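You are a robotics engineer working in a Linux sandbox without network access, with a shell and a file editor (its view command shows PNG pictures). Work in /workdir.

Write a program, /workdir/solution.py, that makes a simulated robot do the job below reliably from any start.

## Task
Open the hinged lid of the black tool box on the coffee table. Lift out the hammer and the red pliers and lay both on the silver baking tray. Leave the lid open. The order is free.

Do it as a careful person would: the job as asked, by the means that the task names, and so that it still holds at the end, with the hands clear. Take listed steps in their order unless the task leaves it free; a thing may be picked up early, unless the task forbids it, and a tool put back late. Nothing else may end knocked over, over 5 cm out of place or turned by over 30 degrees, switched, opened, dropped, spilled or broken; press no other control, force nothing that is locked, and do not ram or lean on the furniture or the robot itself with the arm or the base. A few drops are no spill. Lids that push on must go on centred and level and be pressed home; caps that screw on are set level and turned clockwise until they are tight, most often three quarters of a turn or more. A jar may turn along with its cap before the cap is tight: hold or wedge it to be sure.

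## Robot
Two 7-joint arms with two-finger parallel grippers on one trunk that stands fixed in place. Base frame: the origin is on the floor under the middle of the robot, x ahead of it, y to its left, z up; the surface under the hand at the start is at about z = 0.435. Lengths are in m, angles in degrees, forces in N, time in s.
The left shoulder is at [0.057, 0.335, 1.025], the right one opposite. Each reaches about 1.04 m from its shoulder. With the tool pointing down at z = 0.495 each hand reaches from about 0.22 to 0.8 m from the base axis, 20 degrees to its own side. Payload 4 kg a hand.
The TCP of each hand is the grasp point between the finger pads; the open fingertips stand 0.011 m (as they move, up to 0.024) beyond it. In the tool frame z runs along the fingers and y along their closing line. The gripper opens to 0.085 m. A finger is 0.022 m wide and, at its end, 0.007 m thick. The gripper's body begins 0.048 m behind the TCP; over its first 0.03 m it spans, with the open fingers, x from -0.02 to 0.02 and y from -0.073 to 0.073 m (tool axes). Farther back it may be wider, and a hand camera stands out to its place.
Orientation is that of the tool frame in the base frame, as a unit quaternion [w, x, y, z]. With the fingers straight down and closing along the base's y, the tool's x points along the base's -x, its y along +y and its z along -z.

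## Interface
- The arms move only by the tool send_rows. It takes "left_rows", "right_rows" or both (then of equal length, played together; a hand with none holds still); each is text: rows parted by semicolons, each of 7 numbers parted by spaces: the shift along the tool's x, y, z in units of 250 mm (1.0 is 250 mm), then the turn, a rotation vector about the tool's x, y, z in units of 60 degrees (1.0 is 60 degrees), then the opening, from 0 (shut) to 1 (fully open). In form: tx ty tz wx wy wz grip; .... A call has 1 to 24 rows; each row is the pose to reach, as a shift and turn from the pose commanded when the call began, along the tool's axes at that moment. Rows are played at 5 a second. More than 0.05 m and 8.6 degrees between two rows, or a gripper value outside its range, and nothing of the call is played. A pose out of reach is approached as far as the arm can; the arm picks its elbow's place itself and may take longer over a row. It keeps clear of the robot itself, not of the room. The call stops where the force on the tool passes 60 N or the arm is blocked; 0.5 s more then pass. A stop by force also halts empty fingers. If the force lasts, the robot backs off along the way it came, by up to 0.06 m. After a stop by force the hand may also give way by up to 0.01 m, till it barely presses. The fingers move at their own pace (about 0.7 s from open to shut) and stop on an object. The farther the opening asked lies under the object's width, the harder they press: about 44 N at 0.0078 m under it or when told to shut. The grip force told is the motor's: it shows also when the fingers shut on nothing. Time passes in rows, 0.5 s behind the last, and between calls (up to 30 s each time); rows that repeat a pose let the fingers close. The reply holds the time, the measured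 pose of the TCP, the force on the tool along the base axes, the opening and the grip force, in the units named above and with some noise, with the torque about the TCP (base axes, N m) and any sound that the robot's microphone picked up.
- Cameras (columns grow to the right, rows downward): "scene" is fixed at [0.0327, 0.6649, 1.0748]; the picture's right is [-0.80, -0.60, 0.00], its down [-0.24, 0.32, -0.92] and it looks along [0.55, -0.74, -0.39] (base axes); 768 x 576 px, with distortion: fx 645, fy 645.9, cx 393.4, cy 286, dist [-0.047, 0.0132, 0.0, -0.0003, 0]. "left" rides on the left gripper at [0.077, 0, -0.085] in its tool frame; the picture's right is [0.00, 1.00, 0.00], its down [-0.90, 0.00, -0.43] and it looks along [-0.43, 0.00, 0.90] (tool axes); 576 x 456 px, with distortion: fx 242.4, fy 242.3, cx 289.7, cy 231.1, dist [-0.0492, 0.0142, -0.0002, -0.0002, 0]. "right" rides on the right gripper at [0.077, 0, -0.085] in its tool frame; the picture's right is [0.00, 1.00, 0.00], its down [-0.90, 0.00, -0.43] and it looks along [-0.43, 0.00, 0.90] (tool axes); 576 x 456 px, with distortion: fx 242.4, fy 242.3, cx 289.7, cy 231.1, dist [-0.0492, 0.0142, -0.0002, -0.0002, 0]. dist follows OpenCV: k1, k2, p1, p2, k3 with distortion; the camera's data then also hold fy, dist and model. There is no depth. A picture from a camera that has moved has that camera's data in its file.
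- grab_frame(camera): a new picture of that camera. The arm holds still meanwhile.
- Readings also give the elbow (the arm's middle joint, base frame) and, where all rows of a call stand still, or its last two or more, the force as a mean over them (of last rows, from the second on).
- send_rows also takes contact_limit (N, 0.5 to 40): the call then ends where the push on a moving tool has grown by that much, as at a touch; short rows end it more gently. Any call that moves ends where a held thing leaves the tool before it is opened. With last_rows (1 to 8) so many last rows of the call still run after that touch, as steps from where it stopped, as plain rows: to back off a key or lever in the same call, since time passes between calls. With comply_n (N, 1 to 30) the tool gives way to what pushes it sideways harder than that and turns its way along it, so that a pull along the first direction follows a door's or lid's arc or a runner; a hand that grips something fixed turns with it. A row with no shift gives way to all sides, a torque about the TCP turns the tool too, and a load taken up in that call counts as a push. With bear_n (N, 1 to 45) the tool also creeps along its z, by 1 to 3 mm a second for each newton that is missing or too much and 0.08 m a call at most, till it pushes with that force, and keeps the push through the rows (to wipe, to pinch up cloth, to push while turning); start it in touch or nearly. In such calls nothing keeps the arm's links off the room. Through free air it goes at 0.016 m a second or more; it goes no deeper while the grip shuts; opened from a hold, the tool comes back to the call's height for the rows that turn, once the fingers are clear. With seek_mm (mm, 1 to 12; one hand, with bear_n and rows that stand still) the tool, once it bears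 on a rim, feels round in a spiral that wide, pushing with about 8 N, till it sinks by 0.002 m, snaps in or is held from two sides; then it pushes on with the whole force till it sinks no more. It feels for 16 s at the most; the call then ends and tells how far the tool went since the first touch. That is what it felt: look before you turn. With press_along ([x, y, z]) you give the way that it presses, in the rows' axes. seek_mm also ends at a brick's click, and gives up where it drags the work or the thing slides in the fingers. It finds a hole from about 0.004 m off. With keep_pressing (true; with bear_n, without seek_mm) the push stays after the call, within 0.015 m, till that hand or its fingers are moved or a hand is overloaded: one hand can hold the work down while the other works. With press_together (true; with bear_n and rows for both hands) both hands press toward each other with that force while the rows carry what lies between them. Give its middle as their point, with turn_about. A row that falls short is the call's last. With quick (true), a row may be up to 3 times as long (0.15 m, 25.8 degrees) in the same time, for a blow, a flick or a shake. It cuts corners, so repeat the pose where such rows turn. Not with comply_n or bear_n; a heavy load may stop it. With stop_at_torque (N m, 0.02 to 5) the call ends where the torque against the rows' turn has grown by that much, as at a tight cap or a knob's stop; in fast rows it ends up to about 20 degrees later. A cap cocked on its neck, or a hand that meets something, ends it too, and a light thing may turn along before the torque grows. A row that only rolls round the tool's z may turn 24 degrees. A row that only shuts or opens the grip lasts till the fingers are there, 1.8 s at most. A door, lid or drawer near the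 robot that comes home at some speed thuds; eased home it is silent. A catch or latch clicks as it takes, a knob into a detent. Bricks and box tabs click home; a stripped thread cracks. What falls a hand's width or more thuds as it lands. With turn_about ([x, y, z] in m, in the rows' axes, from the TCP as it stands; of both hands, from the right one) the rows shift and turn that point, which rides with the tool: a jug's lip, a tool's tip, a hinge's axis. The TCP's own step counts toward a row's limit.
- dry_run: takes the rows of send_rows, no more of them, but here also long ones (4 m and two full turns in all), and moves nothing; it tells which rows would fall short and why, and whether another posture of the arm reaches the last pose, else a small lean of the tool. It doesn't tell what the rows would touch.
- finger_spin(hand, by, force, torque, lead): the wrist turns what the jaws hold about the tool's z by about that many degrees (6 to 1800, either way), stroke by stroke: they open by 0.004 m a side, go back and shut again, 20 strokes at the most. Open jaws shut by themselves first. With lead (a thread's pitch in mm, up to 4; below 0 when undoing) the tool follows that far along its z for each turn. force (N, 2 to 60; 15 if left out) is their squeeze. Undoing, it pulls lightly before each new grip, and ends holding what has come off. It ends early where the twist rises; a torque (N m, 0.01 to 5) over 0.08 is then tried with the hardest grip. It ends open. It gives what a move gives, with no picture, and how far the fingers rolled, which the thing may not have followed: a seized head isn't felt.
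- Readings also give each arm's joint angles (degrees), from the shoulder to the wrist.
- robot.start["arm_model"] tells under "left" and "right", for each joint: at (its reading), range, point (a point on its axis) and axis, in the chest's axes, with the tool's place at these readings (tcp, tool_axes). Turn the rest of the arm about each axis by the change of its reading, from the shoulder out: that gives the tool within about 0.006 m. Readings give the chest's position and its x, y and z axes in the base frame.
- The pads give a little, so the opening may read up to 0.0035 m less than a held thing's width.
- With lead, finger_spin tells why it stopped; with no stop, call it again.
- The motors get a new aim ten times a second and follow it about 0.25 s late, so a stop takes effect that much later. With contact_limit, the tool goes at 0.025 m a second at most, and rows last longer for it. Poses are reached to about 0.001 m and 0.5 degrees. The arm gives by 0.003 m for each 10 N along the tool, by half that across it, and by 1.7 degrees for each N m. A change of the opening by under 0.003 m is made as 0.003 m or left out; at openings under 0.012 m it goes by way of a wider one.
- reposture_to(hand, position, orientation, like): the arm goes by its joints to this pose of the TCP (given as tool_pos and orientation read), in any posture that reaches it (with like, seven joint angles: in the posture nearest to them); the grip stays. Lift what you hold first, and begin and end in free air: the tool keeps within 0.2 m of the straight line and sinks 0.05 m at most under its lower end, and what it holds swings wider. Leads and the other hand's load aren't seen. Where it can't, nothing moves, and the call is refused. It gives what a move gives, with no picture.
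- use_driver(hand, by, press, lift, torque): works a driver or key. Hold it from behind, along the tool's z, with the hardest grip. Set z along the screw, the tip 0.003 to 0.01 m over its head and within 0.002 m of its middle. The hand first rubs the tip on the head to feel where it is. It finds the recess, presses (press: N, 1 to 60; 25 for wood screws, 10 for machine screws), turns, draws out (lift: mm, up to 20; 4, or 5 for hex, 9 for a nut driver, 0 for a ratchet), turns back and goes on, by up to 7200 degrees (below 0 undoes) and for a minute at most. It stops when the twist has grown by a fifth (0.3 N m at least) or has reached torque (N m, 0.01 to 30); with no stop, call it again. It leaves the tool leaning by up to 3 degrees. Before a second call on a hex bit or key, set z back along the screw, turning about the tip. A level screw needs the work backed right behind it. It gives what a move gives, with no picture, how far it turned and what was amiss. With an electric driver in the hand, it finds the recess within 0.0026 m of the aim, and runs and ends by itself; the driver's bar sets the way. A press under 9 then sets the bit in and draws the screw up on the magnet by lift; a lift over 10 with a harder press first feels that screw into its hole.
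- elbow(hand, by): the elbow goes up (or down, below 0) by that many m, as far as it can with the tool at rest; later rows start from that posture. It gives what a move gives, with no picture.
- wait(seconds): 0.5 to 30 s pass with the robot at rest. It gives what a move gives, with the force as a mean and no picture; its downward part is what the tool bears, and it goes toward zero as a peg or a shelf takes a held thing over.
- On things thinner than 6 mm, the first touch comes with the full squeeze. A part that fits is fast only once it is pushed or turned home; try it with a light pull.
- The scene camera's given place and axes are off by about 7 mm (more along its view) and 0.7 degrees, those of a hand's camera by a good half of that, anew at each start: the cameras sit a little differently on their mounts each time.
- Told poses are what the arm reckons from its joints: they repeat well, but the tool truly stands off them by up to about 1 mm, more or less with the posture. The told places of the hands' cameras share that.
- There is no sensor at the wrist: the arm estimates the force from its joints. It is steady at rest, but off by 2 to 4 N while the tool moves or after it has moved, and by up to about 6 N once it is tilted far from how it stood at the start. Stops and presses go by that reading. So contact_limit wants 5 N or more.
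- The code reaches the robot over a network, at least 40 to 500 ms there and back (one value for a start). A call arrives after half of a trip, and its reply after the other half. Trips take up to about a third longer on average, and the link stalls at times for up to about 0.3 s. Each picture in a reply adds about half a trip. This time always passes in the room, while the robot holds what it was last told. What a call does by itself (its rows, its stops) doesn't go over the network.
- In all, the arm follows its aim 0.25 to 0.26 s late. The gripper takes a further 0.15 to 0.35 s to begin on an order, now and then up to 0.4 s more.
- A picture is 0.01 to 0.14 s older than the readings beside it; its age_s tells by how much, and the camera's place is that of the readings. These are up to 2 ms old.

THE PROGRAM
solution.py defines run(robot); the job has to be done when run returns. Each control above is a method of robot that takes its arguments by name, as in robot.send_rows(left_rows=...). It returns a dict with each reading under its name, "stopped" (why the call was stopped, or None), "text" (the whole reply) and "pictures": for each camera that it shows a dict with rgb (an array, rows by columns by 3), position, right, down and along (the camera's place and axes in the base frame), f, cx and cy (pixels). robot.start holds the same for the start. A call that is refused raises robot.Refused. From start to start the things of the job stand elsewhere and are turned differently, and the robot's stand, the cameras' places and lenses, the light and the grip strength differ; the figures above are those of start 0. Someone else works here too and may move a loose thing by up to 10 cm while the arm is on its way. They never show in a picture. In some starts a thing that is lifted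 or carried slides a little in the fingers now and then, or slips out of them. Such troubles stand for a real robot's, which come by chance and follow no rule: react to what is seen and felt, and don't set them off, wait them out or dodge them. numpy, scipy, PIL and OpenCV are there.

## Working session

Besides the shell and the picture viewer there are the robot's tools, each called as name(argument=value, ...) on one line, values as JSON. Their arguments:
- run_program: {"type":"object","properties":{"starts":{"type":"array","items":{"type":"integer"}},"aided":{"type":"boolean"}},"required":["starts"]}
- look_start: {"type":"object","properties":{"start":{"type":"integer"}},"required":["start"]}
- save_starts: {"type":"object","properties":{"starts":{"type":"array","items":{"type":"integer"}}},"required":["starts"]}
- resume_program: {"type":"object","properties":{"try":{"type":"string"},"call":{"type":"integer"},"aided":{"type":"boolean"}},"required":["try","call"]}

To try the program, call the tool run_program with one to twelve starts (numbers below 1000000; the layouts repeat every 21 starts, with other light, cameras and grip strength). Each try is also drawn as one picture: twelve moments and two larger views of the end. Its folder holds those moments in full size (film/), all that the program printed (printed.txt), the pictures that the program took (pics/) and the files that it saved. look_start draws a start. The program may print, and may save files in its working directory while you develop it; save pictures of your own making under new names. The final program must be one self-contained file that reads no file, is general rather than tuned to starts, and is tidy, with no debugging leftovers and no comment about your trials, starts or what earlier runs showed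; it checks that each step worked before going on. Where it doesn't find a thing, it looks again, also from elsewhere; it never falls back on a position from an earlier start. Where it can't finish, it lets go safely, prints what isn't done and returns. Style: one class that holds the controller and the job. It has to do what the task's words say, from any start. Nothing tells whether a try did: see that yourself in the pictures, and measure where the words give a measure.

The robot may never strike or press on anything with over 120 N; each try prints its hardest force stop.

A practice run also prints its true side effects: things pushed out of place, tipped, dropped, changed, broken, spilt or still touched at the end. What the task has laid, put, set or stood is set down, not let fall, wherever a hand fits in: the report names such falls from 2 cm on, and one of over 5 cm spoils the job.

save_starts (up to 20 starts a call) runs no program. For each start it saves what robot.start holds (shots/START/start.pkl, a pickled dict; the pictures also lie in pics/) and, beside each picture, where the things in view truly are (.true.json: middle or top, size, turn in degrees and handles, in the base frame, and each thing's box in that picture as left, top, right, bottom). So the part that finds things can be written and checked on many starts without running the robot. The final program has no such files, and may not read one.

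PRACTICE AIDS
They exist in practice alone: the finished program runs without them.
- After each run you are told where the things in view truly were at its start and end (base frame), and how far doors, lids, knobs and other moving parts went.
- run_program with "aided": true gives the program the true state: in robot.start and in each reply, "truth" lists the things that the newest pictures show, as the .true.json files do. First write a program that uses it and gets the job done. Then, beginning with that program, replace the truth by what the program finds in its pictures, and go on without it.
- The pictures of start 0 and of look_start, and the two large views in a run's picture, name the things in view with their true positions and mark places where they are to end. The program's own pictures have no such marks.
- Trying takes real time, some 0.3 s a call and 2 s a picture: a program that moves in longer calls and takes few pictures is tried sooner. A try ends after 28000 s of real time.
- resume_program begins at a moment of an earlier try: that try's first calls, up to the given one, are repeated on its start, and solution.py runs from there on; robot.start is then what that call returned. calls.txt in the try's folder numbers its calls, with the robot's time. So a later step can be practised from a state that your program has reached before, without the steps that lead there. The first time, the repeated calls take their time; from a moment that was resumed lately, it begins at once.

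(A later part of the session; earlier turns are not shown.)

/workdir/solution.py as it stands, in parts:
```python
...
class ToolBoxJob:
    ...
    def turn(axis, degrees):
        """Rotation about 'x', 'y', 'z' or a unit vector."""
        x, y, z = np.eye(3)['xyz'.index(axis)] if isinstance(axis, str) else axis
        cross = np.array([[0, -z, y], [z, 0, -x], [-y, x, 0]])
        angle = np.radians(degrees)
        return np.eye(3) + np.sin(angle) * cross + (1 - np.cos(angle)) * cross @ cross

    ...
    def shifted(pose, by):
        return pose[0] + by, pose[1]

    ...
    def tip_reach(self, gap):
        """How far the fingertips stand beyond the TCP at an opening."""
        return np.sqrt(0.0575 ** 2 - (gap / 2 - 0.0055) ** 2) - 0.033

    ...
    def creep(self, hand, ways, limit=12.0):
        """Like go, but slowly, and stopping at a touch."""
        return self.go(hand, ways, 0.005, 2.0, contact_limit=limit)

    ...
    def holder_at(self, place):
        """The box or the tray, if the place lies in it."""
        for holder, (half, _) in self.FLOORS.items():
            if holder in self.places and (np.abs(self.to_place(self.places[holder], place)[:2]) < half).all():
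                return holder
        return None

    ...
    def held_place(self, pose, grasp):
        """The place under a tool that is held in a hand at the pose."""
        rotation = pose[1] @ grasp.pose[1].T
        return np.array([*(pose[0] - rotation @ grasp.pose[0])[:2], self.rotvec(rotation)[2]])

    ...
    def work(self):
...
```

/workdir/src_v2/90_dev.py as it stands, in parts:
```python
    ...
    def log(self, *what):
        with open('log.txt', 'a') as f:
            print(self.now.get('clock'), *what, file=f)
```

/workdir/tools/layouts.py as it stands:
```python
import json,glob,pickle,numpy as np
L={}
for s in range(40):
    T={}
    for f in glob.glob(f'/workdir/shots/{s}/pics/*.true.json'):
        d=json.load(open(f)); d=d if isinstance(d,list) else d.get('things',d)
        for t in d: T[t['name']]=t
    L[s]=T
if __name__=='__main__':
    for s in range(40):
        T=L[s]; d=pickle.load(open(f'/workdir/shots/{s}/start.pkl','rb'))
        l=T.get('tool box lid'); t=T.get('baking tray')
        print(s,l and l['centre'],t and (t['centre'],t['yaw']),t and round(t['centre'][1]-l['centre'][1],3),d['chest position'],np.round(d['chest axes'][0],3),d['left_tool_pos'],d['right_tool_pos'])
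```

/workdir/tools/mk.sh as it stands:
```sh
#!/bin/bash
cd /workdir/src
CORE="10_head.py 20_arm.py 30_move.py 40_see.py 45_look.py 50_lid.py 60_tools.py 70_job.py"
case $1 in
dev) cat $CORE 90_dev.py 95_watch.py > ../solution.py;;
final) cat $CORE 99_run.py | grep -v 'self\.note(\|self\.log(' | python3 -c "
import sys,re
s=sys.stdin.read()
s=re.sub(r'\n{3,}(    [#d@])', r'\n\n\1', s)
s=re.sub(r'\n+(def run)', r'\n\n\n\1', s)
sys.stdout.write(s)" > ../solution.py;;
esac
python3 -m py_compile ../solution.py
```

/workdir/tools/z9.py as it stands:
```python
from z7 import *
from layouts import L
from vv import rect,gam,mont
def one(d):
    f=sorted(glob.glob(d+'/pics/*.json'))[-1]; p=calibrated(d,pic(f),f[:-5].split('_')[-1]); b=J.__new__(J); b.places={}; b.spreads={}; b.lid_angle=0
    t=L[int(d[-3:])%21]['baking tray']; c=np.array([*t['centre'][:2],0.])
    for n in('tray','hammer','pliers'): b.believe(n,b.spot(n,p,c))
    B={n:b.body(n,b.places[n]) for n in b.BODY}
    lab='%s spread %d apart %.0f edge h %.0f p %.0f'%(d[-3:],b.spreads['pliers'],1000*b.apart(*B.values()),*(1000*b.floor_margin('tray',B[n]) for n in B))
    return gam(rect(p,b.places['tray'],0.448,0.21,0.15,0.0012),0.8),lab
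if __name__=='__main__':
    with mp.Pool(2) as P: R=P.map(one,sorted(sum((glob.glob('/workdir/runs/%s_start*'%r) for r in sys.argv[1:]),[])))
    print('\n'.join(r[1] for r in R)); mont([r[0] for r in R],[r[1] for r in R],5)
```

run_program(starts=[211,212,213,214,215,216,217,218,219], aided=false)

```text
start 211: the program ran to its end; ended at 501 s after 179 calls; force stops 0; side effects: none; picture: runs/045_start211/film.png
truly, at the start (base frame, m): tool box lid middle [0.572, 0.111, 0.602], turned to -0.0 degrees (shut 0.0, open 105.0); baking tray middle [0.384, -0.149, 0.444], turned -2.0 degrees
truly, at the end (base frame, m): tool box lid middle [0.57, -0.067, 0.652], turned to 105.0 degrees (shut 0.0, open 105.0); hammer middle [0.376, -0.197, 0.455], turned 178.0 degrees; baking tray middle [0.384, -0.149, 0.444], turned -2.0 degrees; pliers middle [0.341, -0.083, 0.447], turned -170.0 degrees
truly, parts that move: tool box lid turns from 0 (shut) to 105 (open) degrees: -0 at the start, -0 to 105 on the way, 105 at the end
Done.

start 212: the program ran to its end; ended at 473 s after 167 calls; force stops 0; side effects: none; picture: runs/045_start212/film.png
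truly, at the start (base frame, m): tool box lid middle [0.57, 0.065, 0.602], turned to -0.0 degrees (shut 0.0, open 105.0); baking tray middle [0.736, -0.235, 0.444], turned -9.0 degrees
truly, at the end (base frame, m): tool box lid middle [0.563, -0.112, 0.652], turned to 105.0 degrees (shut 0.0, open 105.0); hammer middle [0.728, -0.224, 0.455], turned -160.0 degrees; baking tray middle [0.736, -0.235, 0.444], turned -9.0 degrees; pliers middle [0.75, -0.28, 0.447], turned -157.0 degrees
truly, parts that move: tool box lid turns from 0 (shut) to 105 (open) degrees: -0 at the start, -0 to 105 on the way, 105 at the end
Done.

start 213: the program ran to its end; ended at 501 s after 167 calls; force stops 0; side effects: none; picture: runs/045_start213/film.png
truly, at the start (base frame, m): tool box lid middle [0.572, 0.111, 0.602], turned to -0.0 degrees (shut 0.0, open 105.0); baking tray middle [0.398, -0.204, 0.444], turned 4.0 degrees
truly, at the end (base frame, m): tool box lid middle [0.571, -0.071, 0.652], turned to 105.0 degrees (shut 0.0, open 105.0); hammer middle [0.397, -0.25, 0.455], turned -176.0 degrees; baking tray middle [0.398, -0.204, 0.444], turned 4.0 degrees; pliers middle [0.384, -0.137, 0.447], turned -149.0 degrees
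truly, parts that move: tool box lid turns from 0 (shut) to 105 (open) degrees: -0 at the start, -0 to 105 on the way, 105 at the end
Done.

start 214: the program ran to its end; ended at 477 s after 169 calls; force stops 0; side effects: none; picture: runs/045_start214/film.png
truly, at the start (base frame, m): tool box lid middle [0.694, 0.061, 0.602], turned to -0.0 degrees (shut 0.0, open 105.0); baking tray middle [0.611, -0.248, 0.444], turned -167.0 degrees
truly, at the end (base frame, m): tool box lid middle [0.691, -0.124, 0.652], turned to 105.0 degrees (shut 0.0, open 105.0); hammer middle [0.624, -0.29, 0.455], turned -168.0 degrees; baking tray middle [0.611, -0.248, 0.444], turned -167.0 degrees; pliers middle [0.605, -0.21, 0.447], turned -166.0 degrees
truly, parts that move: tool box lid turns from 0 (shut) to 105 (open) degrees: -0 at the start, -0 to 105 on the way, 105 at the end
Done.

start 215: the program ran to its end; ended at 577 s after 173 calls; force stops 0; side effects: none; picture: runs/045_start215/film.png
truly, at the start (base frame, m): tool box lid middle [0.672, 0.061, 0.602], turned to -0.0 degrees (shut 0.0, open 105.0); baking tray middle [0.635, -0.267, 0.444], turned 172.0 degrees
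truly, at the end (base frame, m): tool box lid middle [0.669, -0.12, 0.652], turned to 105.0 degrees (shut 0.0, open 105.0); hammer middle [0.626, -0.313, 0.455], turned 172.0 degrees; baking tray middle [0.635, -0.267, 0.444], turned 172.0 degrees; pliers middle [0.673, -0.235, 0.447], turned 172.0 degrees
truly, parts that move: tool box lid turns from 0 (shut) to 105 (open) degrees: -0 at the start, -0 to 105 on the way, 105 at the end
Done.

start 216: the program ran to its end; ended at 559 s after 173 calls; force stops 0; side effects: none; picture: runs/045_start216/film.png
truly, at the start (base frame, m): tool box lid middle [0.645, 0.111, 0.602], turned to -0.0 degrees (shut 0.0, open 105.0); baking tray middle [0.736, -0.205, 0.444], turned -13.0 degrees
truly, at the end (base frame, m): tool box lid middle [0.642, -0.068, 0.652], turned to 105.0 degrees (shut 0.0, open 105.0); hammer middle [0.733, -0.191, 0.455], turned -163.0 degrees; baking tray middle [0.736, -0.205, 0.444], turned -13.0 degrees; pliers middle [0.785, -0.271, 0.447], turned 167.0 degrees
truly, parts that move: tool box lid turns from 0 (shut) to 105 (open) degrees: -0 at the start, -0 to 105 on the way, 105 at the end
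Done.

start 217: the program ran to its end; ended at 646 s after 194 calls; force stops 0; side effects: none; picture: runs/045_start217/film.png
truly, at the start (base frame, m): tool box lid middle [0.57, 0.166, 0.602], turned to -0.0 degrees (shut 0.0, open 105.0); baking tray middle [0.497, -0.185, 0.444], turned -72.0 degrees
truly, at the end (base frame, m): tool box lid middle [0.564, -0.012, 0.652], turned to 105.0 degrees (shut 0.0, open 105.0); hammer middle [0.454, -0.206, 0.455], turned -72.0 degrees; baking tray middle [0.497, -0.185, 0.444], turned -72.0 degrees; pliers middle [0.545, -0.169, 0.447], turned 109.0 degrees
truly, parts that move: tool box lid turns from 0 (shut) to 105 (open) degrees: -0 at the start, -0 to 105 on the way, 105 at the end
Done.

start 218: the program ran to its end; ended at 562 s after 193 calls; force stops 0; side effects: none; picture: runs/045_start218/film.png
truly, at the start (base frame, m): tool box lid middle [0.678, 0.061, 0.602], turned to -0.0 degrees (shut 0.0, open 105.0); baking tray middle [0.584, -0.257, 0.444], turned 3.0 degrees
truly, at the end (base frame, m): tool box lid middle [0.674, -0.117, 0.652], turned to 105.0 degrees (shut 0.0, open 105.0); hammer middle [0.587, -0.301, 0.455], turned -178.0 degrees; baking tray middle [0.584, -0.257, 0.444], turned 3.0 degrees; pliers middle [0.582, -0.219, 0.447], turned -176.0 degrees
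truly, parts that move: tool box lid turns from 0 (shut) to 105 (open) degrees: -0 at the start, -0 to 105 on the way, 105 at the end
Done.

start 219: the program ran to its end; ended at 416 s after 165 calls; force stops 0; side effects: none; picture: runs/045_start219/film.png
truly, at the start (base frame, m): tool box lid middle [0.467, 0.111, 0.602], turned to -0.0 degrees (shut 0.0, open 105.0); baking tray middle [0.555, -0.169, 0.444], turned 2.0 degrees
truly, at the end (base frame, m): tool box lid middle [0.466, -0.066, 0.652], turned to 105.0 degrees (shut 0.0, open 105.0); hammer middle [0.555, -0.213, 0.455], turned -178.0 degrees; baking tray middle [0.555, -0.169, 0.444], turned 2.0 degrees; pliers middle [0.556, -0.131, 0.447], turned -178.0 degrees
truly, parts that move: tool box lid turns from 0 (shut) to 105 (open) degrees: -0 at the start, -0 to 105 on the way, 105 at the end
Done.
```

```bash
cd /workdir/tools; python3 z9.py 044 045 | paste - - - ; cd ..; for d in runs/044_start* runs/045_start*; do echo ${d: -3} $(ls $d/pics/*.png | wc -l); done | tr '\n' ';'
```

```text
199 spread 0 apart 33 edge h 12 p 52	200 spread 9 apart 8 edge h 10 p 27	201 spread 0 apart 32 edge h 11 p 57
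202 spread 0 apart 22 edge h 12 p 40	203 spread 3 apart 6 edge h 13 p 58	204 spread 6 apart 20 edge h 11 p 2
205 spread 0 apart 31 edge h 12 p 57	206 spread 3 apart 43 edge h 9 p 20	207 spread 6 apart 30 edge h 13 p 33
208 spread 0 apart 34 edge h 12 p 55	209 spread 3 apart 37 edge h 10 p 38	210 spread 0 apart 48 edge h 10 p 41
211 spread 9 apart 31 edge h 10 p 14	212 spread 6 apart 25 edge h 3 p 10	213 spread 12 apart 44 edge h 11 p -10
214 spread 0 apart 34 edge h 14 p 55	215 spread 0 apart 35 edge h 13 p 56	216 spread 0 apart 33 edge h 7 p 24
217 spread 0 apart 47 edge h 10 p 43	218 spread 0 apart 30 edge h 16 p 52	219 spread 0 apart 30 edge h 15 p 54
199 26;200 26;201 26;202 32;203 32;204 29;205 26;206 29;207 29;208 26;209 29;210 26;211 29;212 26;213 26;214 26;215 26;216 26;217 29;218 29;219 26;
```

View /workdir/out/a.png

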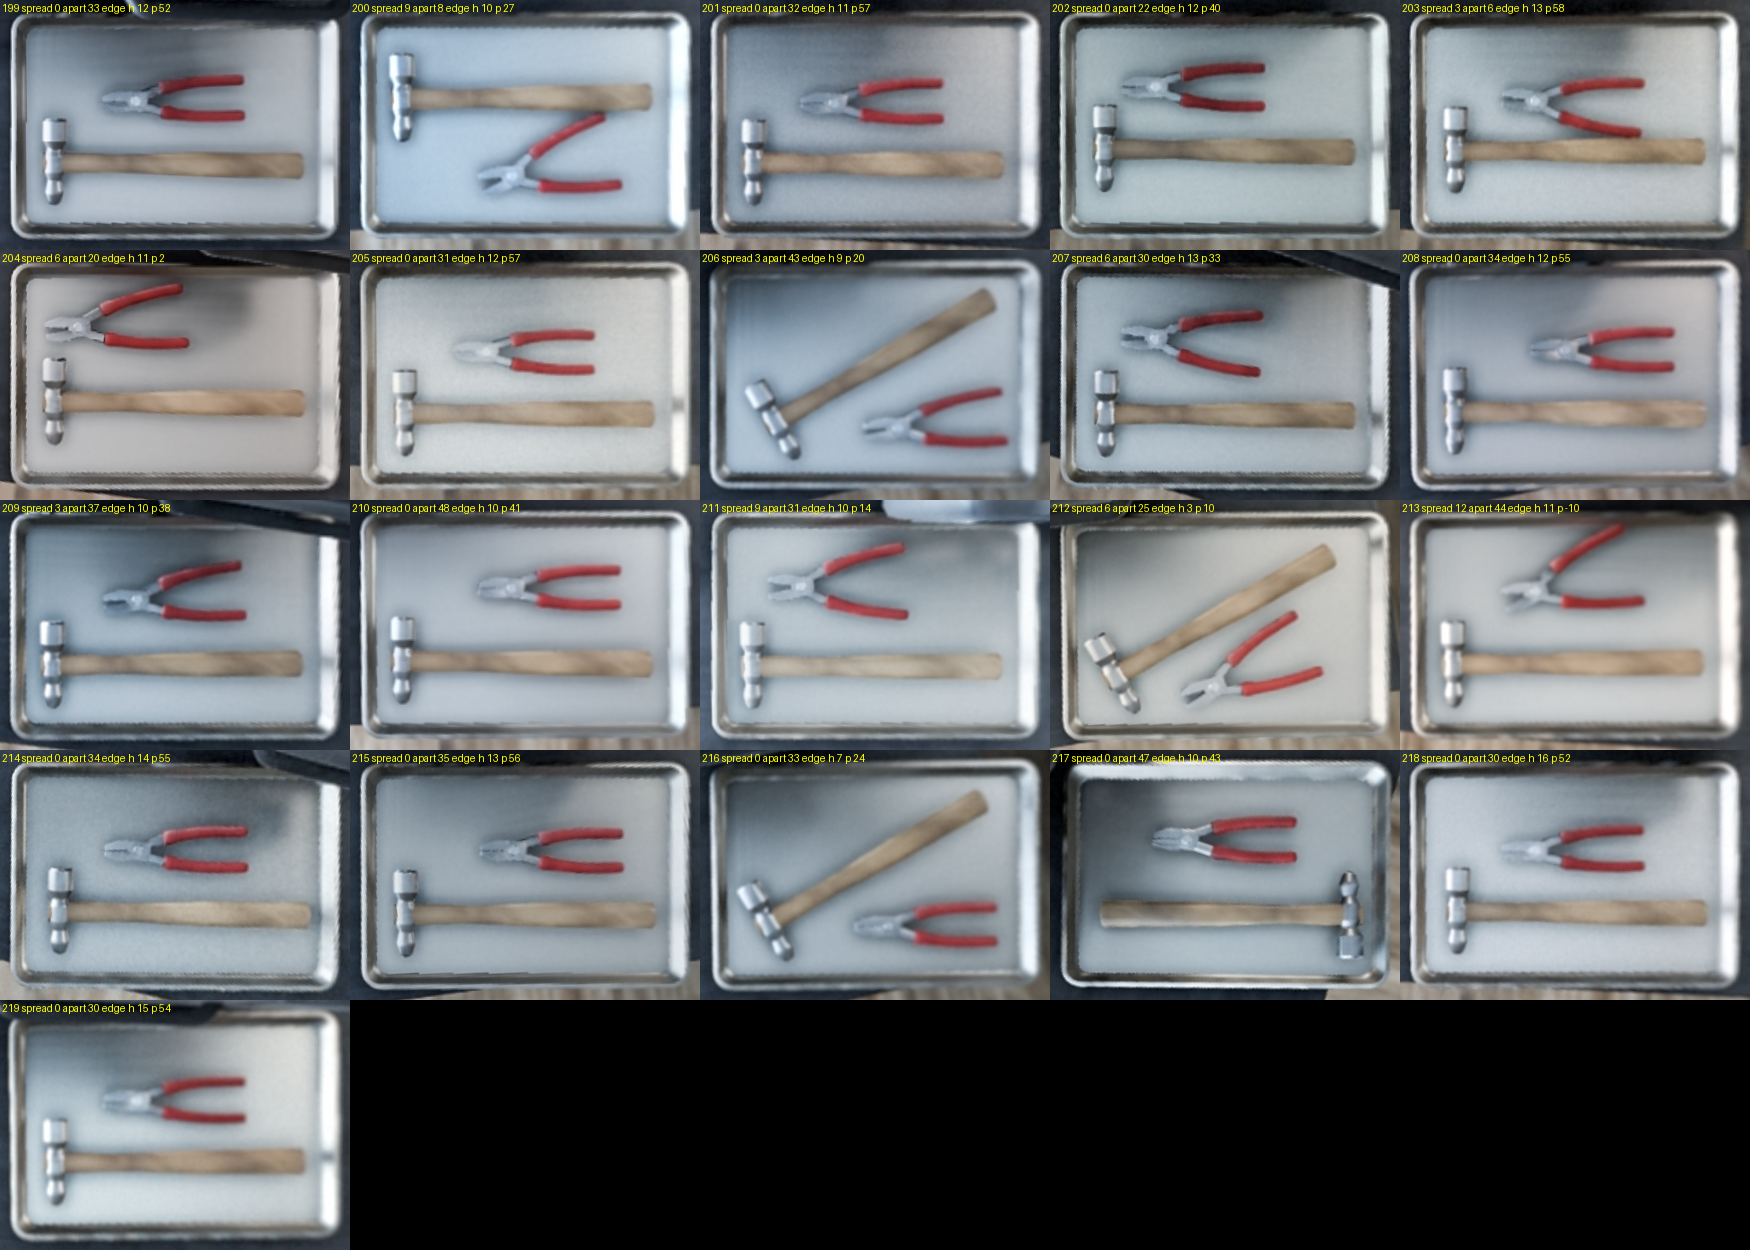

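```bash
cd /workdir; tools/mk.sh dev; cat >> solution.py <<'E'


class Skewed(Watched):
    skewed = False

    def set_down(self, grasp, pose):
        place = self.held_place(pose, grasp)
        if grasp.tool == 'pliers' and not self.skewed and self.holder_at(place) == 'tray':
            self.skewed = True
            side = -np.sign((grasp.pose[0] + grasp.pose[1][:, 2] * self.tip_reach(grasp.gap))[1])
            pose = self.shifted(pose, self.turn('z', place[2]) @ (0, side * 0.022, 0))
            self.creep(grasp.hand, [self.shifted(pose, (0, 0, 0.08))])
            self.log('SKEW', side)
        return super().set_down(grasp, pose)


def run(robot):
    Skewed(robot).work()
E
python3 -m py_compile solution.py
```

```text
(no output)
```

run_program(starts=[200,213,179,203], aided=true)

```text
start 200: the program ran to its end; ended at 515 s after 173 calls; force stops 0; side effects: none; picture: runs/046_start200/film.png
truly, at the start (base frame, m): tool box lid middle [0.57, 0.161, 0.602], turned to -0.0 degrees (shut 0.0, open 105.0); baking tray middle [0.525, -0.232, 0.444], turned 177.0 degrees
truly, at the end (base frame, m): tool box lid middle [0.566, -0.015, 0.652], turned to 105.0 degrees (shut 0.0, open 105.0); hammer middle [0.521, -0.2, 0.455], turned 176.0 degrees; baking tray middle [0.525, -0.232, 0.444], turned 177.0 degrees; pliers middle [0.523, -0.262, 0.447], turned 177.0 degrees
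truly, parts that move: tool box lid turns from 0 (shut) to 105 (open) degrees: -0 at the start, -0 to 105 on the way, 105 at the end
Done.

start 213: the program ran to its end; ended at 459 s after 164 calls; force stops 0; side effects: none; picture: runs/046_start213/film.png
truly, at the start (base frame, m): tool box lid middle [0.572, 0.111, 0.602], turned to -0.0 degrees (shut 0.0, open 105.0); baking tray middle [0.398, -0.204, 0.444], turned 4.0 degrees
truly, at the end (base frame, m): tool box lid middle [0.568, -0.068, 0.652], turned to 105.0 degrees (shut 0.0, open 105.0); hammer middle [0.397, -0.252, 0.455], turned -176.0 degrees; baking tray middle [0.398, -0.204, 0.444], turned 4.0 degrees; pliers middle [0.384, -0.134, 0.447], turned -157.0 degrees
truly, parts that move: tool box lid turns from 0 (shut) to 105 (open) degrees: -0 at the start, -0 to 105 on the way, 105 at the end
Done.

start 179: the program ran to its end; ended at 580 s after 174 calls; force stops 0; side effects: none; picture: runs/046_start179/film.png
truly, at the start (base frame, m): tool box lid middle [0.57, 0.161, 0.602], turned to -0.0 degrees (shut 0.0, open 105.0); baking tray middle [0.525, -0.232, 0.444], turned 177.0 degrees
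truly, at the end (base frame, m): tool box lid middle [0.567, -0.018, 0.652], turned to 105.0 degrees (shut 0.0, open 105.0); hammer middle [0.523, -0.201, 0.455], turned 176.0 degrees; baking tray middle [0.525, -0.232, 0.444], turned 177.0 degrees; pliers middle [0.557, -0.265, 0.447], turned 179.0 degrees
truly, parts that move: tool box lid turns from 0 (shut) to 105 (open) degrees: -0 at the start, -0 to 105 on the way, 105 at the end
Done.

start 203: the program ran to its end; ended at 518 s after 173 calls; force stops 0; side effects: none; picture: runs/046_start203/film.png
truly, at the start (base frame, m): tool box lid middle [0.696, 0.161, 0.602], turned to -0.0 degrees (shut 0.0, open 105.0); baking tray middle [0.676, -0.155, 0.444], turned -176.0 degrees
truly, at the end (base frame, m): tool box lid middle [0.696, -0.019, 0.652], turned to 105.0 degrees (shut 0.0, open 105.0); hammer middle [0.679, -0.186, 0.455], turned -176.0 degrees; baking tray middle [0.676, -0.155, 0.444], turned -176.0 degrees; pliers middle [0.672, -0.082, 0.447], turned -175.0 degrees
truly, parts that move: tool box lid turns from 0 (shut) to 105 (open) degrees: -0 at the start, -0 to 105 on the way, 105 at the end
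Done.
```

```bash
cd /workdir; cp out/final_v3.py solution.py; for s in 200 213 179 203; do echo == $s; sed -n '/SKEW/,$p' runs/046_start$s/log.txt | grep -v "choose\|spot.*\(box\|tray\|hammer\)" | cut -c1-200 | head -14; done
```

```text
== 200
411.3 SKEW 1.0
417.2 down right [0.5223, -0.2874, 0.4668] F [1.1, -1.7, 1.3] T [0.2, 0.25, 0.18] gap 0.0168 [-0.0003 -0.0008  0.0004] stopped in row 10 (right hand): the force on the tool changed by as mu
418.4 carried right [0.5224, -0.2873, 0.4669] F [1.7, -1.4, 0.9] T [0.19, 0.23, 0.18] gap 0.0277 True 
434.3   spot 24 pliers whole 1.91 part 1.52 [ 0.5227 -0.2691 -1.8151]  err [0.1 1.9] 1.2
488.9   spot 26 pliers whole 2.02 part 1.57 [ 0.5229 -0.2685 -2.0181]  err [0.2 2.5] 1.0
497.3   spot 27 pliers whole 2.03 part 1.57 [ 0.5231 -0.2686 -2.0001]  err [0.4 2.4] 1.0
== 213
394.4 SKEW 1.0
400.6 down left [0.3987, -0.17, 0.4652] F [1.6, -0.7, -2.6] T [0.1, 0.3, 0.1] gap 0.0165 [-0.0002  0.0004  0.0009] stopped in row 9 (left hand): the force on the tool changed by as much
401.9 carried left [0.3987, -0.1701, 0.4654] F [1.6, -1.0, -0.2] T [0.25, 0.33, 0.21] gap 0.0279 True 
411.1   spot 24 pliers whole 1.99 part 1.54 [ 0.389  -0.1506 16.3855] 9 err [-1.9 -8.3] -6.6
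429.7   spot 26 pliers whole 2.03 part 1.55 [ 0.3904 -0.1503 17.0551] 9 err [-0.4 -8.5] -5.9
439.3   spot 27 pliers whole 2.00 part 1.55 [ 0.3892 -0.1501 16.4081] 9 err [-1.5 -7.9] -6.6
== 179
463.8 SKEW 1.0
470.4 down right [0.557, -0.2917, 0.4685] F [1.5, -0.8, 1.9] T [0.08, 0.1, -0.07] gap 0.0164 [-0.0007 -0.0001  0.0021] stopped in row 9 (right hand): the force on the tool changed by as muc
472.6 carried right [0.5581, -0.2913, 0.4696] F [0.6, -0.8, -0.3] T [0.07, 0.08, -0.11] gap 0.0276 True 
490.7   spot 24 pliers whole 1.83 part 1.47 [ 0.5562 -0.274  -0.5073]  err [-0.7 -0. ] 0.5
551.8   spot 26 pliers whole 1.84 part 1.45 [ 0.5545 -0.2718 -3.4554]  err [-2.4  2.2] -2.5
562.1   spot 27 pliers whole 1.86 part 1.48 [ 0.5579 -0.2736 -1.1047]  err [1.  0.5] -0.1
== 203
421.4 SKEW 1.0
427.5 down right [0.6716, -0.1079, 0.4658] F [0.0, -1.3, -2.4] T [0.0, -0.22, 0.18] gap 0.017 [ 0.0002 -0.0005 -0.0009] stopped in row 10 (right hand): the force on the tool changed by as mu
429.5 carried right [0.672, -0.1079, 0.466] F [1.7, -1.3, -0.8] T [0.16, -0.3, 0.2] gap 0.0276 True 
446.6   spot 24 pliers whole 1.96 part 1.51 [ 0.6709 -0.0932  7.665 ]  err [-2.1 -2. ] 2.7
489.3   spot 26 pliers whole 2.02 part 1.54 [ 0.6708 -0.0931  7.5319]  err [-2.2 -2. ] 2.5
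498.4   spot 27 pliers whole 2.00 part 1.53 [ 0.6708 -0.0931  7.3777]  err [-2.2 -1.9] 2.4
```

```bash
cd /workdir && md5sum solution.py out/final_v3.py && wc -l solution.py && ls runs | tail -n 50 && for d in runs/044_start* runs/045_start*; do echo "== $d: $(ls $d/pics/*.png | wc -l) pics"; cat $d/printed.txt | head -5; done
```

```text
16ecf2414408d9af4d521ef9736bd1b7  solution.py
16ecf2414408d9af4d521ef9736bd1b7  out/final_v3.py
1107 solution.py
038_start177
039_start177
040_start178
040_start179
040_start180
040_start181
040_start182
040_start183
040_start184
040_start185
040_start186
040_start187
040_start188
040_start189
041_start190
041_start191
041_start192
041_start193
041_start194
041_start195
041_start196
041_start197
041_start198
042_start191
043_start179
044_start199
044_start200
044_start201
044_start202
044_start203
044_start204
044_start205
044_start206
044_start207
044_start208
044_start209
044_start210
045_start211
045_start212
045_start213
045_start214
045_start215
045_start216
045_start217
045_start218
045_start219
046_start179
046_start200
046_start203
046_start213
== runs/044_start199: 26 pics
Done.
== runs/044_start200: 26 pics
Done.
== runs/044_start201: 26 pics
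Done.
== runs/044_start202: 32 pics
Done.
== runs/044_start203: 32 pics
Done.
== runs/044_start204: 29 pics
Done.
== runs/044_start205: 26 pics
Done.
== runs/044_start206: 29 pics
Done.
== runs/044_start207: 29 pics
Done.
== runs/044_start208: 26 pics
Done.
== runs/044_start209: 29 pics
Done.
== runs/044_start210: 26 pics
Done.
== runs/045_start211: 29 pics
Done.
== runs/045_start212: 26 pics
Done.
== runs/045_start213: 26 pics
Done.
== runs/045_start214: 26 pics
Done.
== runs/045_start215: 26 pics
Done.
== runs/045_start216: 26 pics
Done.
== runs/045_start217: 29 pics
Done.
== runs/045_start218: 29 pics
Done.
== runs/045_start219: 26 pics
Done.
```

```bash
cd /workdir && cat solution.py | sed -n 1,420p
```

```text
"""Open the tool box and lay the hammer and the pliers on the baking tray."""
import itertools
from collections import namedtuple

import cv2
import numpy as np
from scipy.ndimage import gaussian_filter, map_coordinates
from scipy.optimize import minimize
from scipy.spatial.distance import cdist
from scipy.spatial.transform import Rotation

# A hand's pose in a tool's frame, its opening before it shuts, and the width that it then holds.
Grasp = namedtuple('Grasp', 'hand tool pose gap width')
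# How well an outline lies on a picture's edges, as a whole and in the part that is in view. From 1 on it is sure.
Fit = namedtuple('Fit', 'whole part shape place spread')


class ToolBoxJob:
    """Controller and job. Lengths are in m, angles in degrees, forces in N.

    A pose is (position, rotation matrix); a place is (x, y, yaw) on the table.
    The box's x runs along its hinge and its y points to its front.
    A tool's x runs from its head to the end of its handles.
    """

    HANDS = ('left', 'right')
    DOWN = np.diag([-1.0, 1.0, -1.0])
    OPENING = 0.085
    TABLE = 0.435
    SAFE = 0.87                      # height at which a hand clears the open lid
    HOVER = 0.63                     # height from which a hand goes down by feel
    HOP = 0.035                      # lift for a short carry
    PARK = {'left': (0.42, 0.52, 0.96), 'right': (0.42, -0.52, 0.96)}
    MOTOR_TORQUE = np.array([36.5, 36.5, 36.5, 36.5, 8.3, 8.3, 8.3])
    LOWEST_ELBOW = 0.72
    ARM_LENGTH = 0.735               # from the shoulder to the wrist
    HAND_LENGTH = 0.31               # from the wrist to the TCP

    BOX_HALF = (0.2, 0.1)
    BOX_WALL = 0.005
    RIM = 0.559
    LID_TOP = 0.614
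    BAR_TOP = 0.633
    HINGE = (0.0, -0.107, 0.559)
    LID_OPEN = 105.0
    LID_AJAR = 2.4
    FLOORS = {'box': ((0.178, 0.086), 0.439), 'tray': ((0.172, 0.112), 0.439)}   # half size and height

    # Each tool as balls (x, y, radius), and its grips as (x, y, yaw, opening, width held).
    BODY = {'hammer': [(-0.142, y, 0.015) for y in np.linspace(-0.036, 0.036, 5)]
                      + [(x, 0.0, 0.015) for x in np.linspace(-0.12, 0.14, 14)],
            'pliers': [(x, 0.0, 0.012) for x in (-0.078, -0.06, -0.04)]
                      + [(x, y, 0.008) for x in np.linspace(-0.015, 0.072, 6) for y in (-0.019, 0.019)]}
    GRIPS = {'hammer': [(-0.095, 0.0, 0.0, 0.048, 0.025)],
             'pliers': [(0.008, -0.0175, -7.0, 0.028, 0.015), (0.008, 0.0175, 7.0, 0.028, 0.015)]}
    # The xs, ys and yaws in the box at which a tool may be set down for a better grip.
    RELAYS = {'hammer': ((0.0,), (-0.024, -0.012, 0.0, 0.012, 0.024), (0.0, -8.0, 8.0)),
              'pliers': ((-0.065, 0.0, 0.065), (-0.02, 0.0, 0.022), (0.0, -20.0, 20.0))}
    RIVET = -0.05                    # where the halves of the pliers are joined
    WEIGHT = {'hammer': 6.5, 'pliers': 3.0}
    WAIST = {'hammer': 0.013, 'pliers': 0.0075}      # height at which the handle is widest

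    CELL = 0.002                     # grid on which pictures are laid out flat
    # What makes an edge: (mixes of log red, green and blue; a faint step per cell; 1 if it has a sign, else 2).
    CUES = {'any': (np.eye(3), 0.04, 2), 'red': ([(1, -1, 0)], 0.1, 1), 'tan': ([(0.5, 0.5, -1)], 0.04, 1),
            'dark': ([(-0.3, -0.4, -0.3)], 0.08, 1)}
    # Outlines as (mirrorings, strokes). A stroke is (cue, height, corners in mm), with the cue on its left.
    SIDES, ENDS, QUARTERS = ((1, 1), (1, -1)), ((1, 1), (-1, 1)), ((1, 1), (1, -1), (-1, 1), (-1, -1))
    OUTLINES = {
        'box': (QUARTERS, [('any', 0.605, [(0, 101), (185, 101)]), ('any', 0.605, [(197, 0), (197, 90)]),
                           ('any', 0.615, [(99, 0), (99, 60), (105, 66), (170, 66)]),
                           ('dark', 0.626, [(0, 10), (70, 10)]), ('dark', 0.615, [(72, 20), (0, 20)])]),
        'open box': (ENDS, [('dark', 0.559, [(185, 97), (0, 97)]), ('dark', 0.559, [(0, -99), (185, -99)]),
                            ('dark', 0.559, [(194, -88), (194, 88)]), ('any', 0.559, [(198, -85), (198, 85)]),
                            ('dark', 0.559, [(87, 102), (87, 108)]), ('dark', 0.559, [(134, 108), (134, 102)]),
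                            ('dark', 0.559, [(90, 109), (131, 109)]), ('dark', 0.759, [(0, -157), (150, -157)])]),
        'tray': (QUARTERS, [('any', 0.452, [(0, 136), (180, 136)]), ('any', 0.452, [(196, 0), (196, 120)]),
                            ('any', 0.439, [(0, 120), (170, 120)]), ('any', 0.439, [(179, 0), (179, 110)])]),
        'hammer': (SIDES, [('tan', 0.453, [(-10, 13.5), (-55, 11.8), (-128, 12.8)]),
                           ('tan', 0.453, [(150, 15.5), (50, 14.8), (-10, 13.5)]),
                           ('tan', 0.453, [(-131, 10), (-131, 0)]), ('tan', 0.453, [(157, 0), (155, 11)]),
                           ('any', 0.456, [(-132, 24), (-132, 44)]), ('any', 0.456, [(-152, 24), (-152, 44)]),
                           ('any', 0.456, [(-149, 20), (-135, 20)]), ('any', 0.456, [(-149, 49), (-135, 49)])]),
        'pliers': (SIDES, [('red', 0.448, [(84, 21), (80, 26.5), (60, 27.2), (25, 26), (0, 23.8), (-16, 20)]),
                           ('red', 0.448, [(-18, 15), (-12, 7), (20, 12), (50, 13.5), (80, 14.5)]),
                           ('any', 0.448, [(-88, 5), (-68, 12.8), (-40, 12), (-22, 16)])])}
    # Strength of the edges from which an outline is sure, as a whole and in part.
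    SURE = {'box': (0.21, 0.28), 'open box': (0.33, 0.45), 'tray': (0.155, 0.19),
            'hammer': (0.27, 0.42), 'pliers': (0.3, 0.45)}

    def __init__(self, robot):
        self.robot = robot
        self.now = dict(robot.start)
        self.grip = {hand: 1.0 for hand in self.HANDS}
        self.arms = {hand: self.read_arm(hand) for hand in self.HANDS}
        self.shapes = {}
        self.places = {}
        self.laid = set()
        self.spreads = {}
        self.doubted = {}
        self.lid_angle = 0.0
        self.backing = None

    # ------------------------------------------------------------ geometry

    @staticmethod
    def turn(axis, degrees):
        """Rotation about 'x', 'y', 'z' or a unit vector."""
        x, y, z = np.eye(3)['xyz'.index(axis)] if isinstance(axis, str) else axis
        cross = np.array([[0, -z, y], [z, 0, -x], [-y, x, 0]])
        angle = np.radians(degrees)
        return np.eye(3) + np.sin(angle) * cross + (1 - np.cos(angle)) * cross @ cross

    @staticmethod
    def rotvec(matrix):
        return np.degrees(Rotation.from_matrix(matrix).as_rotvec())

    @staticmethod
    def wrap(degrees, period=360.0):
        return (degrees + period / 2) % period - period / 2

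    def from_place(self, place, points):
        return np.asarray(points) @ self.turn('z', place[2]).T + (place[0], place[1], 0.0)

    def to_place(self, place, points):
        return (np.asarray(points) - (place[0], place[1], 0.0)) @ self.turn('z', place[2])

    def placed(self, place, position, rotation):
        """A pose given in a place's frame, in the base frame."""
        return self.from_place(place, position), self.turn('z', place[2]) @ rotation

    @staticmethod
    def distance(place, other):
        return np.hypot(place[0] - other[0], place[1] - other[1])

    @staticmethod
    def shifted(pose, by):
        return pose[0] + by, pose[1]

    @staticmethod
    def raised(pose, height):
        return np.array([pose[0][0], pose[0][1], height]), pose[1]

    @staticmethod
    def swung(pose, centre, rotation):
        return centre + rotation @ (pose[0] - centre), rotation @ pose[1]

    def between(self, start, ways, step, angle):
        """Poses from start through the ways, at most step and angle apart."""
        poses = []
        for end in ways:
            spin = self.rotvec(start[1].T @ end[1])
            count = int(np.ceil(max(np.linalg.norm(end[0] - start[0]) / step,
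                                    np.linalg.norm(spin) / angle, 1e-6)))
            for share in np.arange(1, count + 1) / count:
                part = Rotation.from_rotvec(spin * share, degrees=True).as_matrix()
                poses.append((start[0] + (end[0] - start[0]) * share, start[1] @ part))
            start = end
        return poses

    # ----------------------------------------------------------- arm model

    def read_arm(self, hand):
        model = self.now['arm_model'][hand]
        chest = np.array(self.now['chest position'])
        axes = np.array(self.now['chest axes']).T
        joint_axes = np.array(model['axis']) @ axes.T
        position, rotation = self.pose(hand)
        camera = self.now['pictures'][hand]
        return {'at': np.array(model['at']),
                'range': np.array(model['range']),
                'point': np.array(model['point']) @ axes.T + chest,
                'axis': joint_axes / np.linalg.norm(joint_axes, axis=1, keepdims=True),
                'tcp': axes @ model['tcp'] + chest,
                'tool': axes @ np.array(model['tool_axes']).T,
                'eye': rotation.T @ (camera['position'] - position),
                'eye error': np.zeros(3),
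                'gaze': rotation.T @ camera['along']}

    def forward(self, hand, joints):
        """The tool's pose, and a point and the axis of each joint."""
        arm = self.arms[hand]
        rotation, shift, points, axes = np.eye(3), np.zeros(3), [], []
        for point, axis, angle in zip(arm['point'], arm['axis'], joints - arm['at']):
            points.append(rotation @ point + shift)
            axes.append(rotation @ axis)
            rotation = rotation @ self.turn(axis, angle)
            shift = points[-1] - rotation @ point
        return (rotation @ arm['tcp'] + shift, rotation @ arm['tool']), np.array(points), np.array(axes)

    def solve(self, hand, pose, joints, hold_elbow=False):
        """Joint angles near the given ones that reach the pose, or None."""
        low, high = self.arms[hand]['range'].T + [[3.0], [-3.0]]
        joints, best, idle = np.clip(joints, low, high), np.inf, 0
        for _ in range(40):
            (position, rotation), points, axes = self.forward(hand, joints)
            miss = np.r_[pose[0] - position, 0.3 * np.radians(self.rotvec(pose[1] @ rotation.T))]
            size = np.linalg.norm(miss)
            if size < 5e-4:
                return joints
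            best, idle = (size, 0) if size < 0.97 * best else (best, idle + 1)
            if idle > 3:
                break
            jacobian = np.vstack([np.cross(axes, position - points).T, 0.3 * axes.T])
            if hold_elbow:
                jacobian[:, 2] = 0.0
            for _ in range(3):
                step = np.degrees(jacobian.T @ np.linalg.solve(jacobian @ jacobian.T + 1e-4 * np.eye(6), miss))
                stuck = ((joints >= high) & (step > 0)) | ((joints <= low) & (step < 0))
                if not stuck.any():
                    break
                jacobian[:, stuck] = 0.0
            joints = np.clip(joints + step * min(1.0, 25.0 / np.abs(step).max(initial=1e-9)), low, high)
        return None

    def postures(self, hand, pose):
        """Elbow-up postures that reach the pose."""
        found = []
        last_axis = self.arms[hand]['axis'][6] @ self.arms[hand]['tool'][:, 2]
        for elbow in (-30.0, -45.0, -60.0, -75.0, -10.0, 10.0, 35.0):
            for roll in (-90.0, 30.0, 150.0):
                joints = np.array([0.0, 75.0, elbow, 80.0, roll, 45.0, 0.0])
                joints[6] = last_axis * self.rotvec(self.forward(hand, joints)[0][1].T @ pose[1])[2]
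                joints = self.solve(hand, pose, joints, hold_elbow=True)
                if joints is not None:
                    mirrored = self.wrap(joints * [1, 1, 1, 1, 1, -1, 1] + [0, 0, 0, 0, 180, 0, 180])
                    found += [joints, self.solve(hand, pose, mirrored, hold_elbow=True)]
                    break
        return [joints for joints in found if joints is not None]

    def stretch(self, hand, poses):
        """A quick cost for reaching far; infinite if a pose is surely out of reach."""
        wrists = np.array([position - self.HAND_LENGTH * rotation[:, 2] for position, rotation in poses])
        share = np.linalg.norm(wrists - self.arms[hand]['point'][1], axis=1).max() / self.ARM_LENGTH
        return max(0.0, share - 0.9) * 8.0 if share < 0.99 else np.inf

    def strain(self, points, axes, pose, load):
        """The largest share of a motor's torque that the arm's weight and a load on the tool take up."""
        shoulder, elbow, wrist = points[1], points[3], points[5]
        torque = np.cross(pose[0] - points, load)
        for carriers, weight, centre in ((3, 22.9, (shoulder + elbow) / 2), (5, 15.8, (elbow + wrist) / 2),
                                         (7, 22.4, (wrist + pose[0]) / 2)):
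            torque[:carriers] += np.cross(centre - points[:carriers], (0.0, 0.0, -weight))
        return np.abs((torque * axes).sum(axis=1) / self.MOTOR_TORQUE).max()

    def follow(self, hand, joints, poses, loads):
        """The effort of following the poses from a posture (0 is easy), or None if the arm cannot."""
        limits = self.arms[hand]['range']
        effort = abs(joints[2] + 30.0) / 300.0
        margin, strain, room = 25.0, 0.7, 0.05
        for pose, load in zip(poses, loads):
            joints = self.solve(hand, pose, joints)
            if joints is None:
                return None
            _, points, axes = self.forward(hand, joints)
            links = np.vstack([np.linspace(points[5], points[3], 8), np.linspace(points[3], points[1], 6)])
            room = min(room, self.clearance(np.c_[links, np.full(len(links), 0.05)]))
            margin = min(margin, np.abs(joints[:, None] - limits).min())
            strain = max(strain, self.strain(points, axes, pose, load))
            if room < 0.012 or points[3, 2] < self.LOWEST_ELBOW:
                return None
        return effort + ((25.0 - margin) / 20.0) ** 2 + ((strain - 0.7) / 0.25) ** 2 + (0.05 - room) / 0.04

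    def ranked_postures(self, hand, ways, load):
        """(effort, posture at the first way) for following the ways, best first. The load acts from the second on."""
        free = [ways[0]] + self.between(ways[0], ways[1:2], 0.12, 22.0)[:-1]
        laden = ways[1:2] + self.between(ways[min(1, len(ways) - 1)], ways[2:], 0.12, 22.0)
        loads = [np.zeros(3)] * len(free) + [load] * len(laden)
        options = [(self.follow(hand, joints, free + laden, loads), joints) for joints in self.postures(hand, ways[0])]
        return sorted((option for option in options if option[0] is not None), key=lambda option: option[0])

    # ----------------------------------------------------------- clearance

    def tip_reach(self, gap):
        """How far the fingertips stand beyond the TCP at an opening."""
        return np.sqrt(0.0575 ** 2 - (gap / 2 - 0.0055) ** 2) - 0.033

    def hand_shape(self, hand, gap):
        """The hand as balls (x, y, z, radius) in the tool frame."""
        if (hand, gap) not in self.shapes:
            tip, half, share = self.tip_reach(gap), gap / 2, gap / self.OPENING
            joint = np.array([half + 0.0257, tip - 0.051])
            knuckle = np.array([0.0555 + 0.0066 * min(1.0, 1.7 * share), -0.063 - 0.024 * share])
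            outline = [(half + 0.0035, tip - back, 0.004) for back in (0.004, 0.012, 0.02, 0.03)]
            outline += [(half + 0.011, tip - 0.036, 0.006)]
            outline += [(*point, 0.007) for point in np.linspace(joint, knuckle, 4)]
            balls = [(x, side * y, z, r) for y, z, r in outline for side in (-1, 1) for x in (-0.007, 0.007)]
            balls += [(0.0, y, -0.068, 0.02) for y in (-0.025, 0.0, 0.025)]
            balls += [(0.0, 0.0, -back, 0.041) for back in np.arange(0.105, 0.29, 0.025)]
            balls += [(0.0, 0.0, -0.31, 0.055), (-0.036, 0.0, -0.09, 0.02), (-0.036, 0.0, -0.115, 0.02)]
            balls += [(0.056, y, -0.155, 0.028) for y in (-0.025, 0.0, 0.025)]
            balls += [(*(self.arms[hand]['eye'] - 0.016 * self.arms[hand]['gaze']), 0.025)]
            self.shapes[hand, gap] = np.array(balls)
        return self.shapes[hand, gap]

    @staticmethod
    def posed(balls, pose):
        return np.c_[balls[:, :3] @ pose[1].T + pose[0], balls[:, 3]]

    @staticmethod
    def block_distance(points, low, high):
        beyond = np.maximum(np.asarray(low) - points, points - np.asarray(high))
        return np.linalg.norm(np.maximum(beyond, 0.0), axis=1) + np.minimum(beyond.max(axis=1), 0.0)

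    def clearance(self, balls):
        """Least distance of the balls from the box's walls and its lid."""
        if 'box' not in self.places:
            return 1.0
        points = self.to_place(self.places['box'], balls[:, :3])
        (length, width), wall = self.BOX_HALF, self.BOX_WALL
        folded = np.c_[np.abs(points[:, :2]), points[:, 2]]
        on_lid = (points - self.HINGE) @ self.turn('x', self.lid_angle) + self.HINGE
        distance = np.min([
            self.block_distance(folded, (length - wall, -1.0, 0.0), (length, width, self.RIM)),
            self.block_distance(folded, (-1.0, width - wall, 0.0), (length, width, self.RIM)),
            self.block_distance(on_lid, (-length, -width, self.RIM), (length, width + 0.006, self.LID_TOP)),
            self.block_distance(on_lid, (-0.08, -0.011, self.RIM), (0.08, 0.011, self.BAR_TOP))], axis=0)
        return float((distance - balls[:, 3]).min())

    # --------------------------------------------------------------- moves

    def call(self, control, **arguments):
        """Use a control and keep its readings. True if it ran to its end."""
        try:
            self.now.update(getattr(self.robot, control)(**arguments))
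        except self.robot.Refused:
            self.now['stopped'] = 'refused'
        return not self.now['stopped']

    def pose(self, hand):
        w, x, y, z = self.now[hand + '_orientation']
        return np.array(self.now[hand + '_tool_pos']), Rotation.from_quat([x, y, z, w]).as_matrix()

    def joints(self, hand):
        return np.array(self.now[hand + '_joint angles'])

    def force(self, hand):
        return np.array(self.now[hand + '_force'])

    def gap(self, hand):
        return self.now[hand + '_finger_gap']

    def rows(self, hand, start, poses):
        lines = []
        for position, rotation in poses:
            row = (*(start[1].T @ (position - start[0]) / 0.25),
                   *(self.rotvec(start[1].T @ rotation) / 60.0), self.grip[hand])
            lines.append(' '.join('%.5f' % value for value in row))
        return {hand + '_rows': ';'.join(lines)}

    def is_at(self, hand, pose, within=0.008):
        position, rotation = self.pose(hand)
        return (np.linalg.norm(position - pose[0]) < within
                and np.linalg.norm(self.rotvec(rotation.T @ pose[1])) < 500 * within)

    def go(self, hand, ways, step=0.04, angle=7.0, **options):
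        """Move through the ways in straight lines. True if nothing stopped the hand."""
        start = self.pose(hand)
        poses = self.between(start, ways, step, angle)
        while poses:
            part, poses = poses[:24], poses[24:]
            if not self.call('send_rows', **self.rows(hand, start, part), **options):
                return False
            start = part[-1]
            if not self.is_at(hand, start, 0.02):
                return False
        return True

    def nudge(self, hand, by, step=0.01, **options):
        return self.go(hand, [self.shifted(self.pose(hand), by)], step, **options)

    def creep(self, hand, ways, limit=12.0):
        """Like go, but slowly, and stopping at a touch."""
        return self.go(hand, ways, 0.005, 2.0, contact_limit=limit)

    def feel(self, hand, by, limit=6.0):
        """Creep by the shift until the hand touches something. True if it did."""
        self.nudge(hand, by, 0.002, contact_limit=limit)
        return self.touched()

    def touched(self):
        return 'force' in (self.now['stopped'] or '')

    def set_gap(self, hand, gap):
        self.grip[hand] = float(np.clip(gap / self.OPENING, 0.0, 1.0))
        self.go(hand, [self.pose(hand)])

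    def in_reach(self, hand, ways):
        start = self.pose(hand)
        poses = self.between(start, ways, 0.2, 30.0)
        if len(poses) > 24:
            poses = ways[:24]
        try:
            return 'every row is in reach' in self.robot.dry_run(**self.rows(hand, start, poses))['text']
        except self.robot.Refused:
            return False

    def can_follow(self, hand, ways, weight):
        """Whether the arm can carry a weight through the ways from its present posture."""
        poses = self.between(self.pose(hand), ways, 0.12, 22.0)
        effort = self.follow(hand, self.joints(hand), poses, [(0.0, 0.0, -weight)] * len(poses))
        return effort is not None and self.in_reach(hand, ways)

    def reposture(self, hand, pose, joints):
        x, y, z, w = Rotation.from_matrix(pose[1]).as_quat()
        self.call('reposture_to', hand=hand, position=pose[0].tolist(), orientation=[w, x, y, z], like=joints.tolist())
        return self.now['stopped'] != 'refused' and self.is_at(hand, pose)

    def rise(self, hand):
        """Straight up to the height at which the hand may travel."""
        if self.pose(hand)[0][2] < self.SAFE - 0.01:
            self.go(hand, [self.raised(self.pose(hand), self.SAFE)])
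        return self.pose(hand)[0][2] > self.SAFE - 0.03

    def choose(self, options, load=(0.0, 0.0, 0.0)):
        """Bring a hand high over the start of the best option that its arm can follow, and return that option.

        An option is (cost, hand, ways, anything else).
        """
        ranked = []
```

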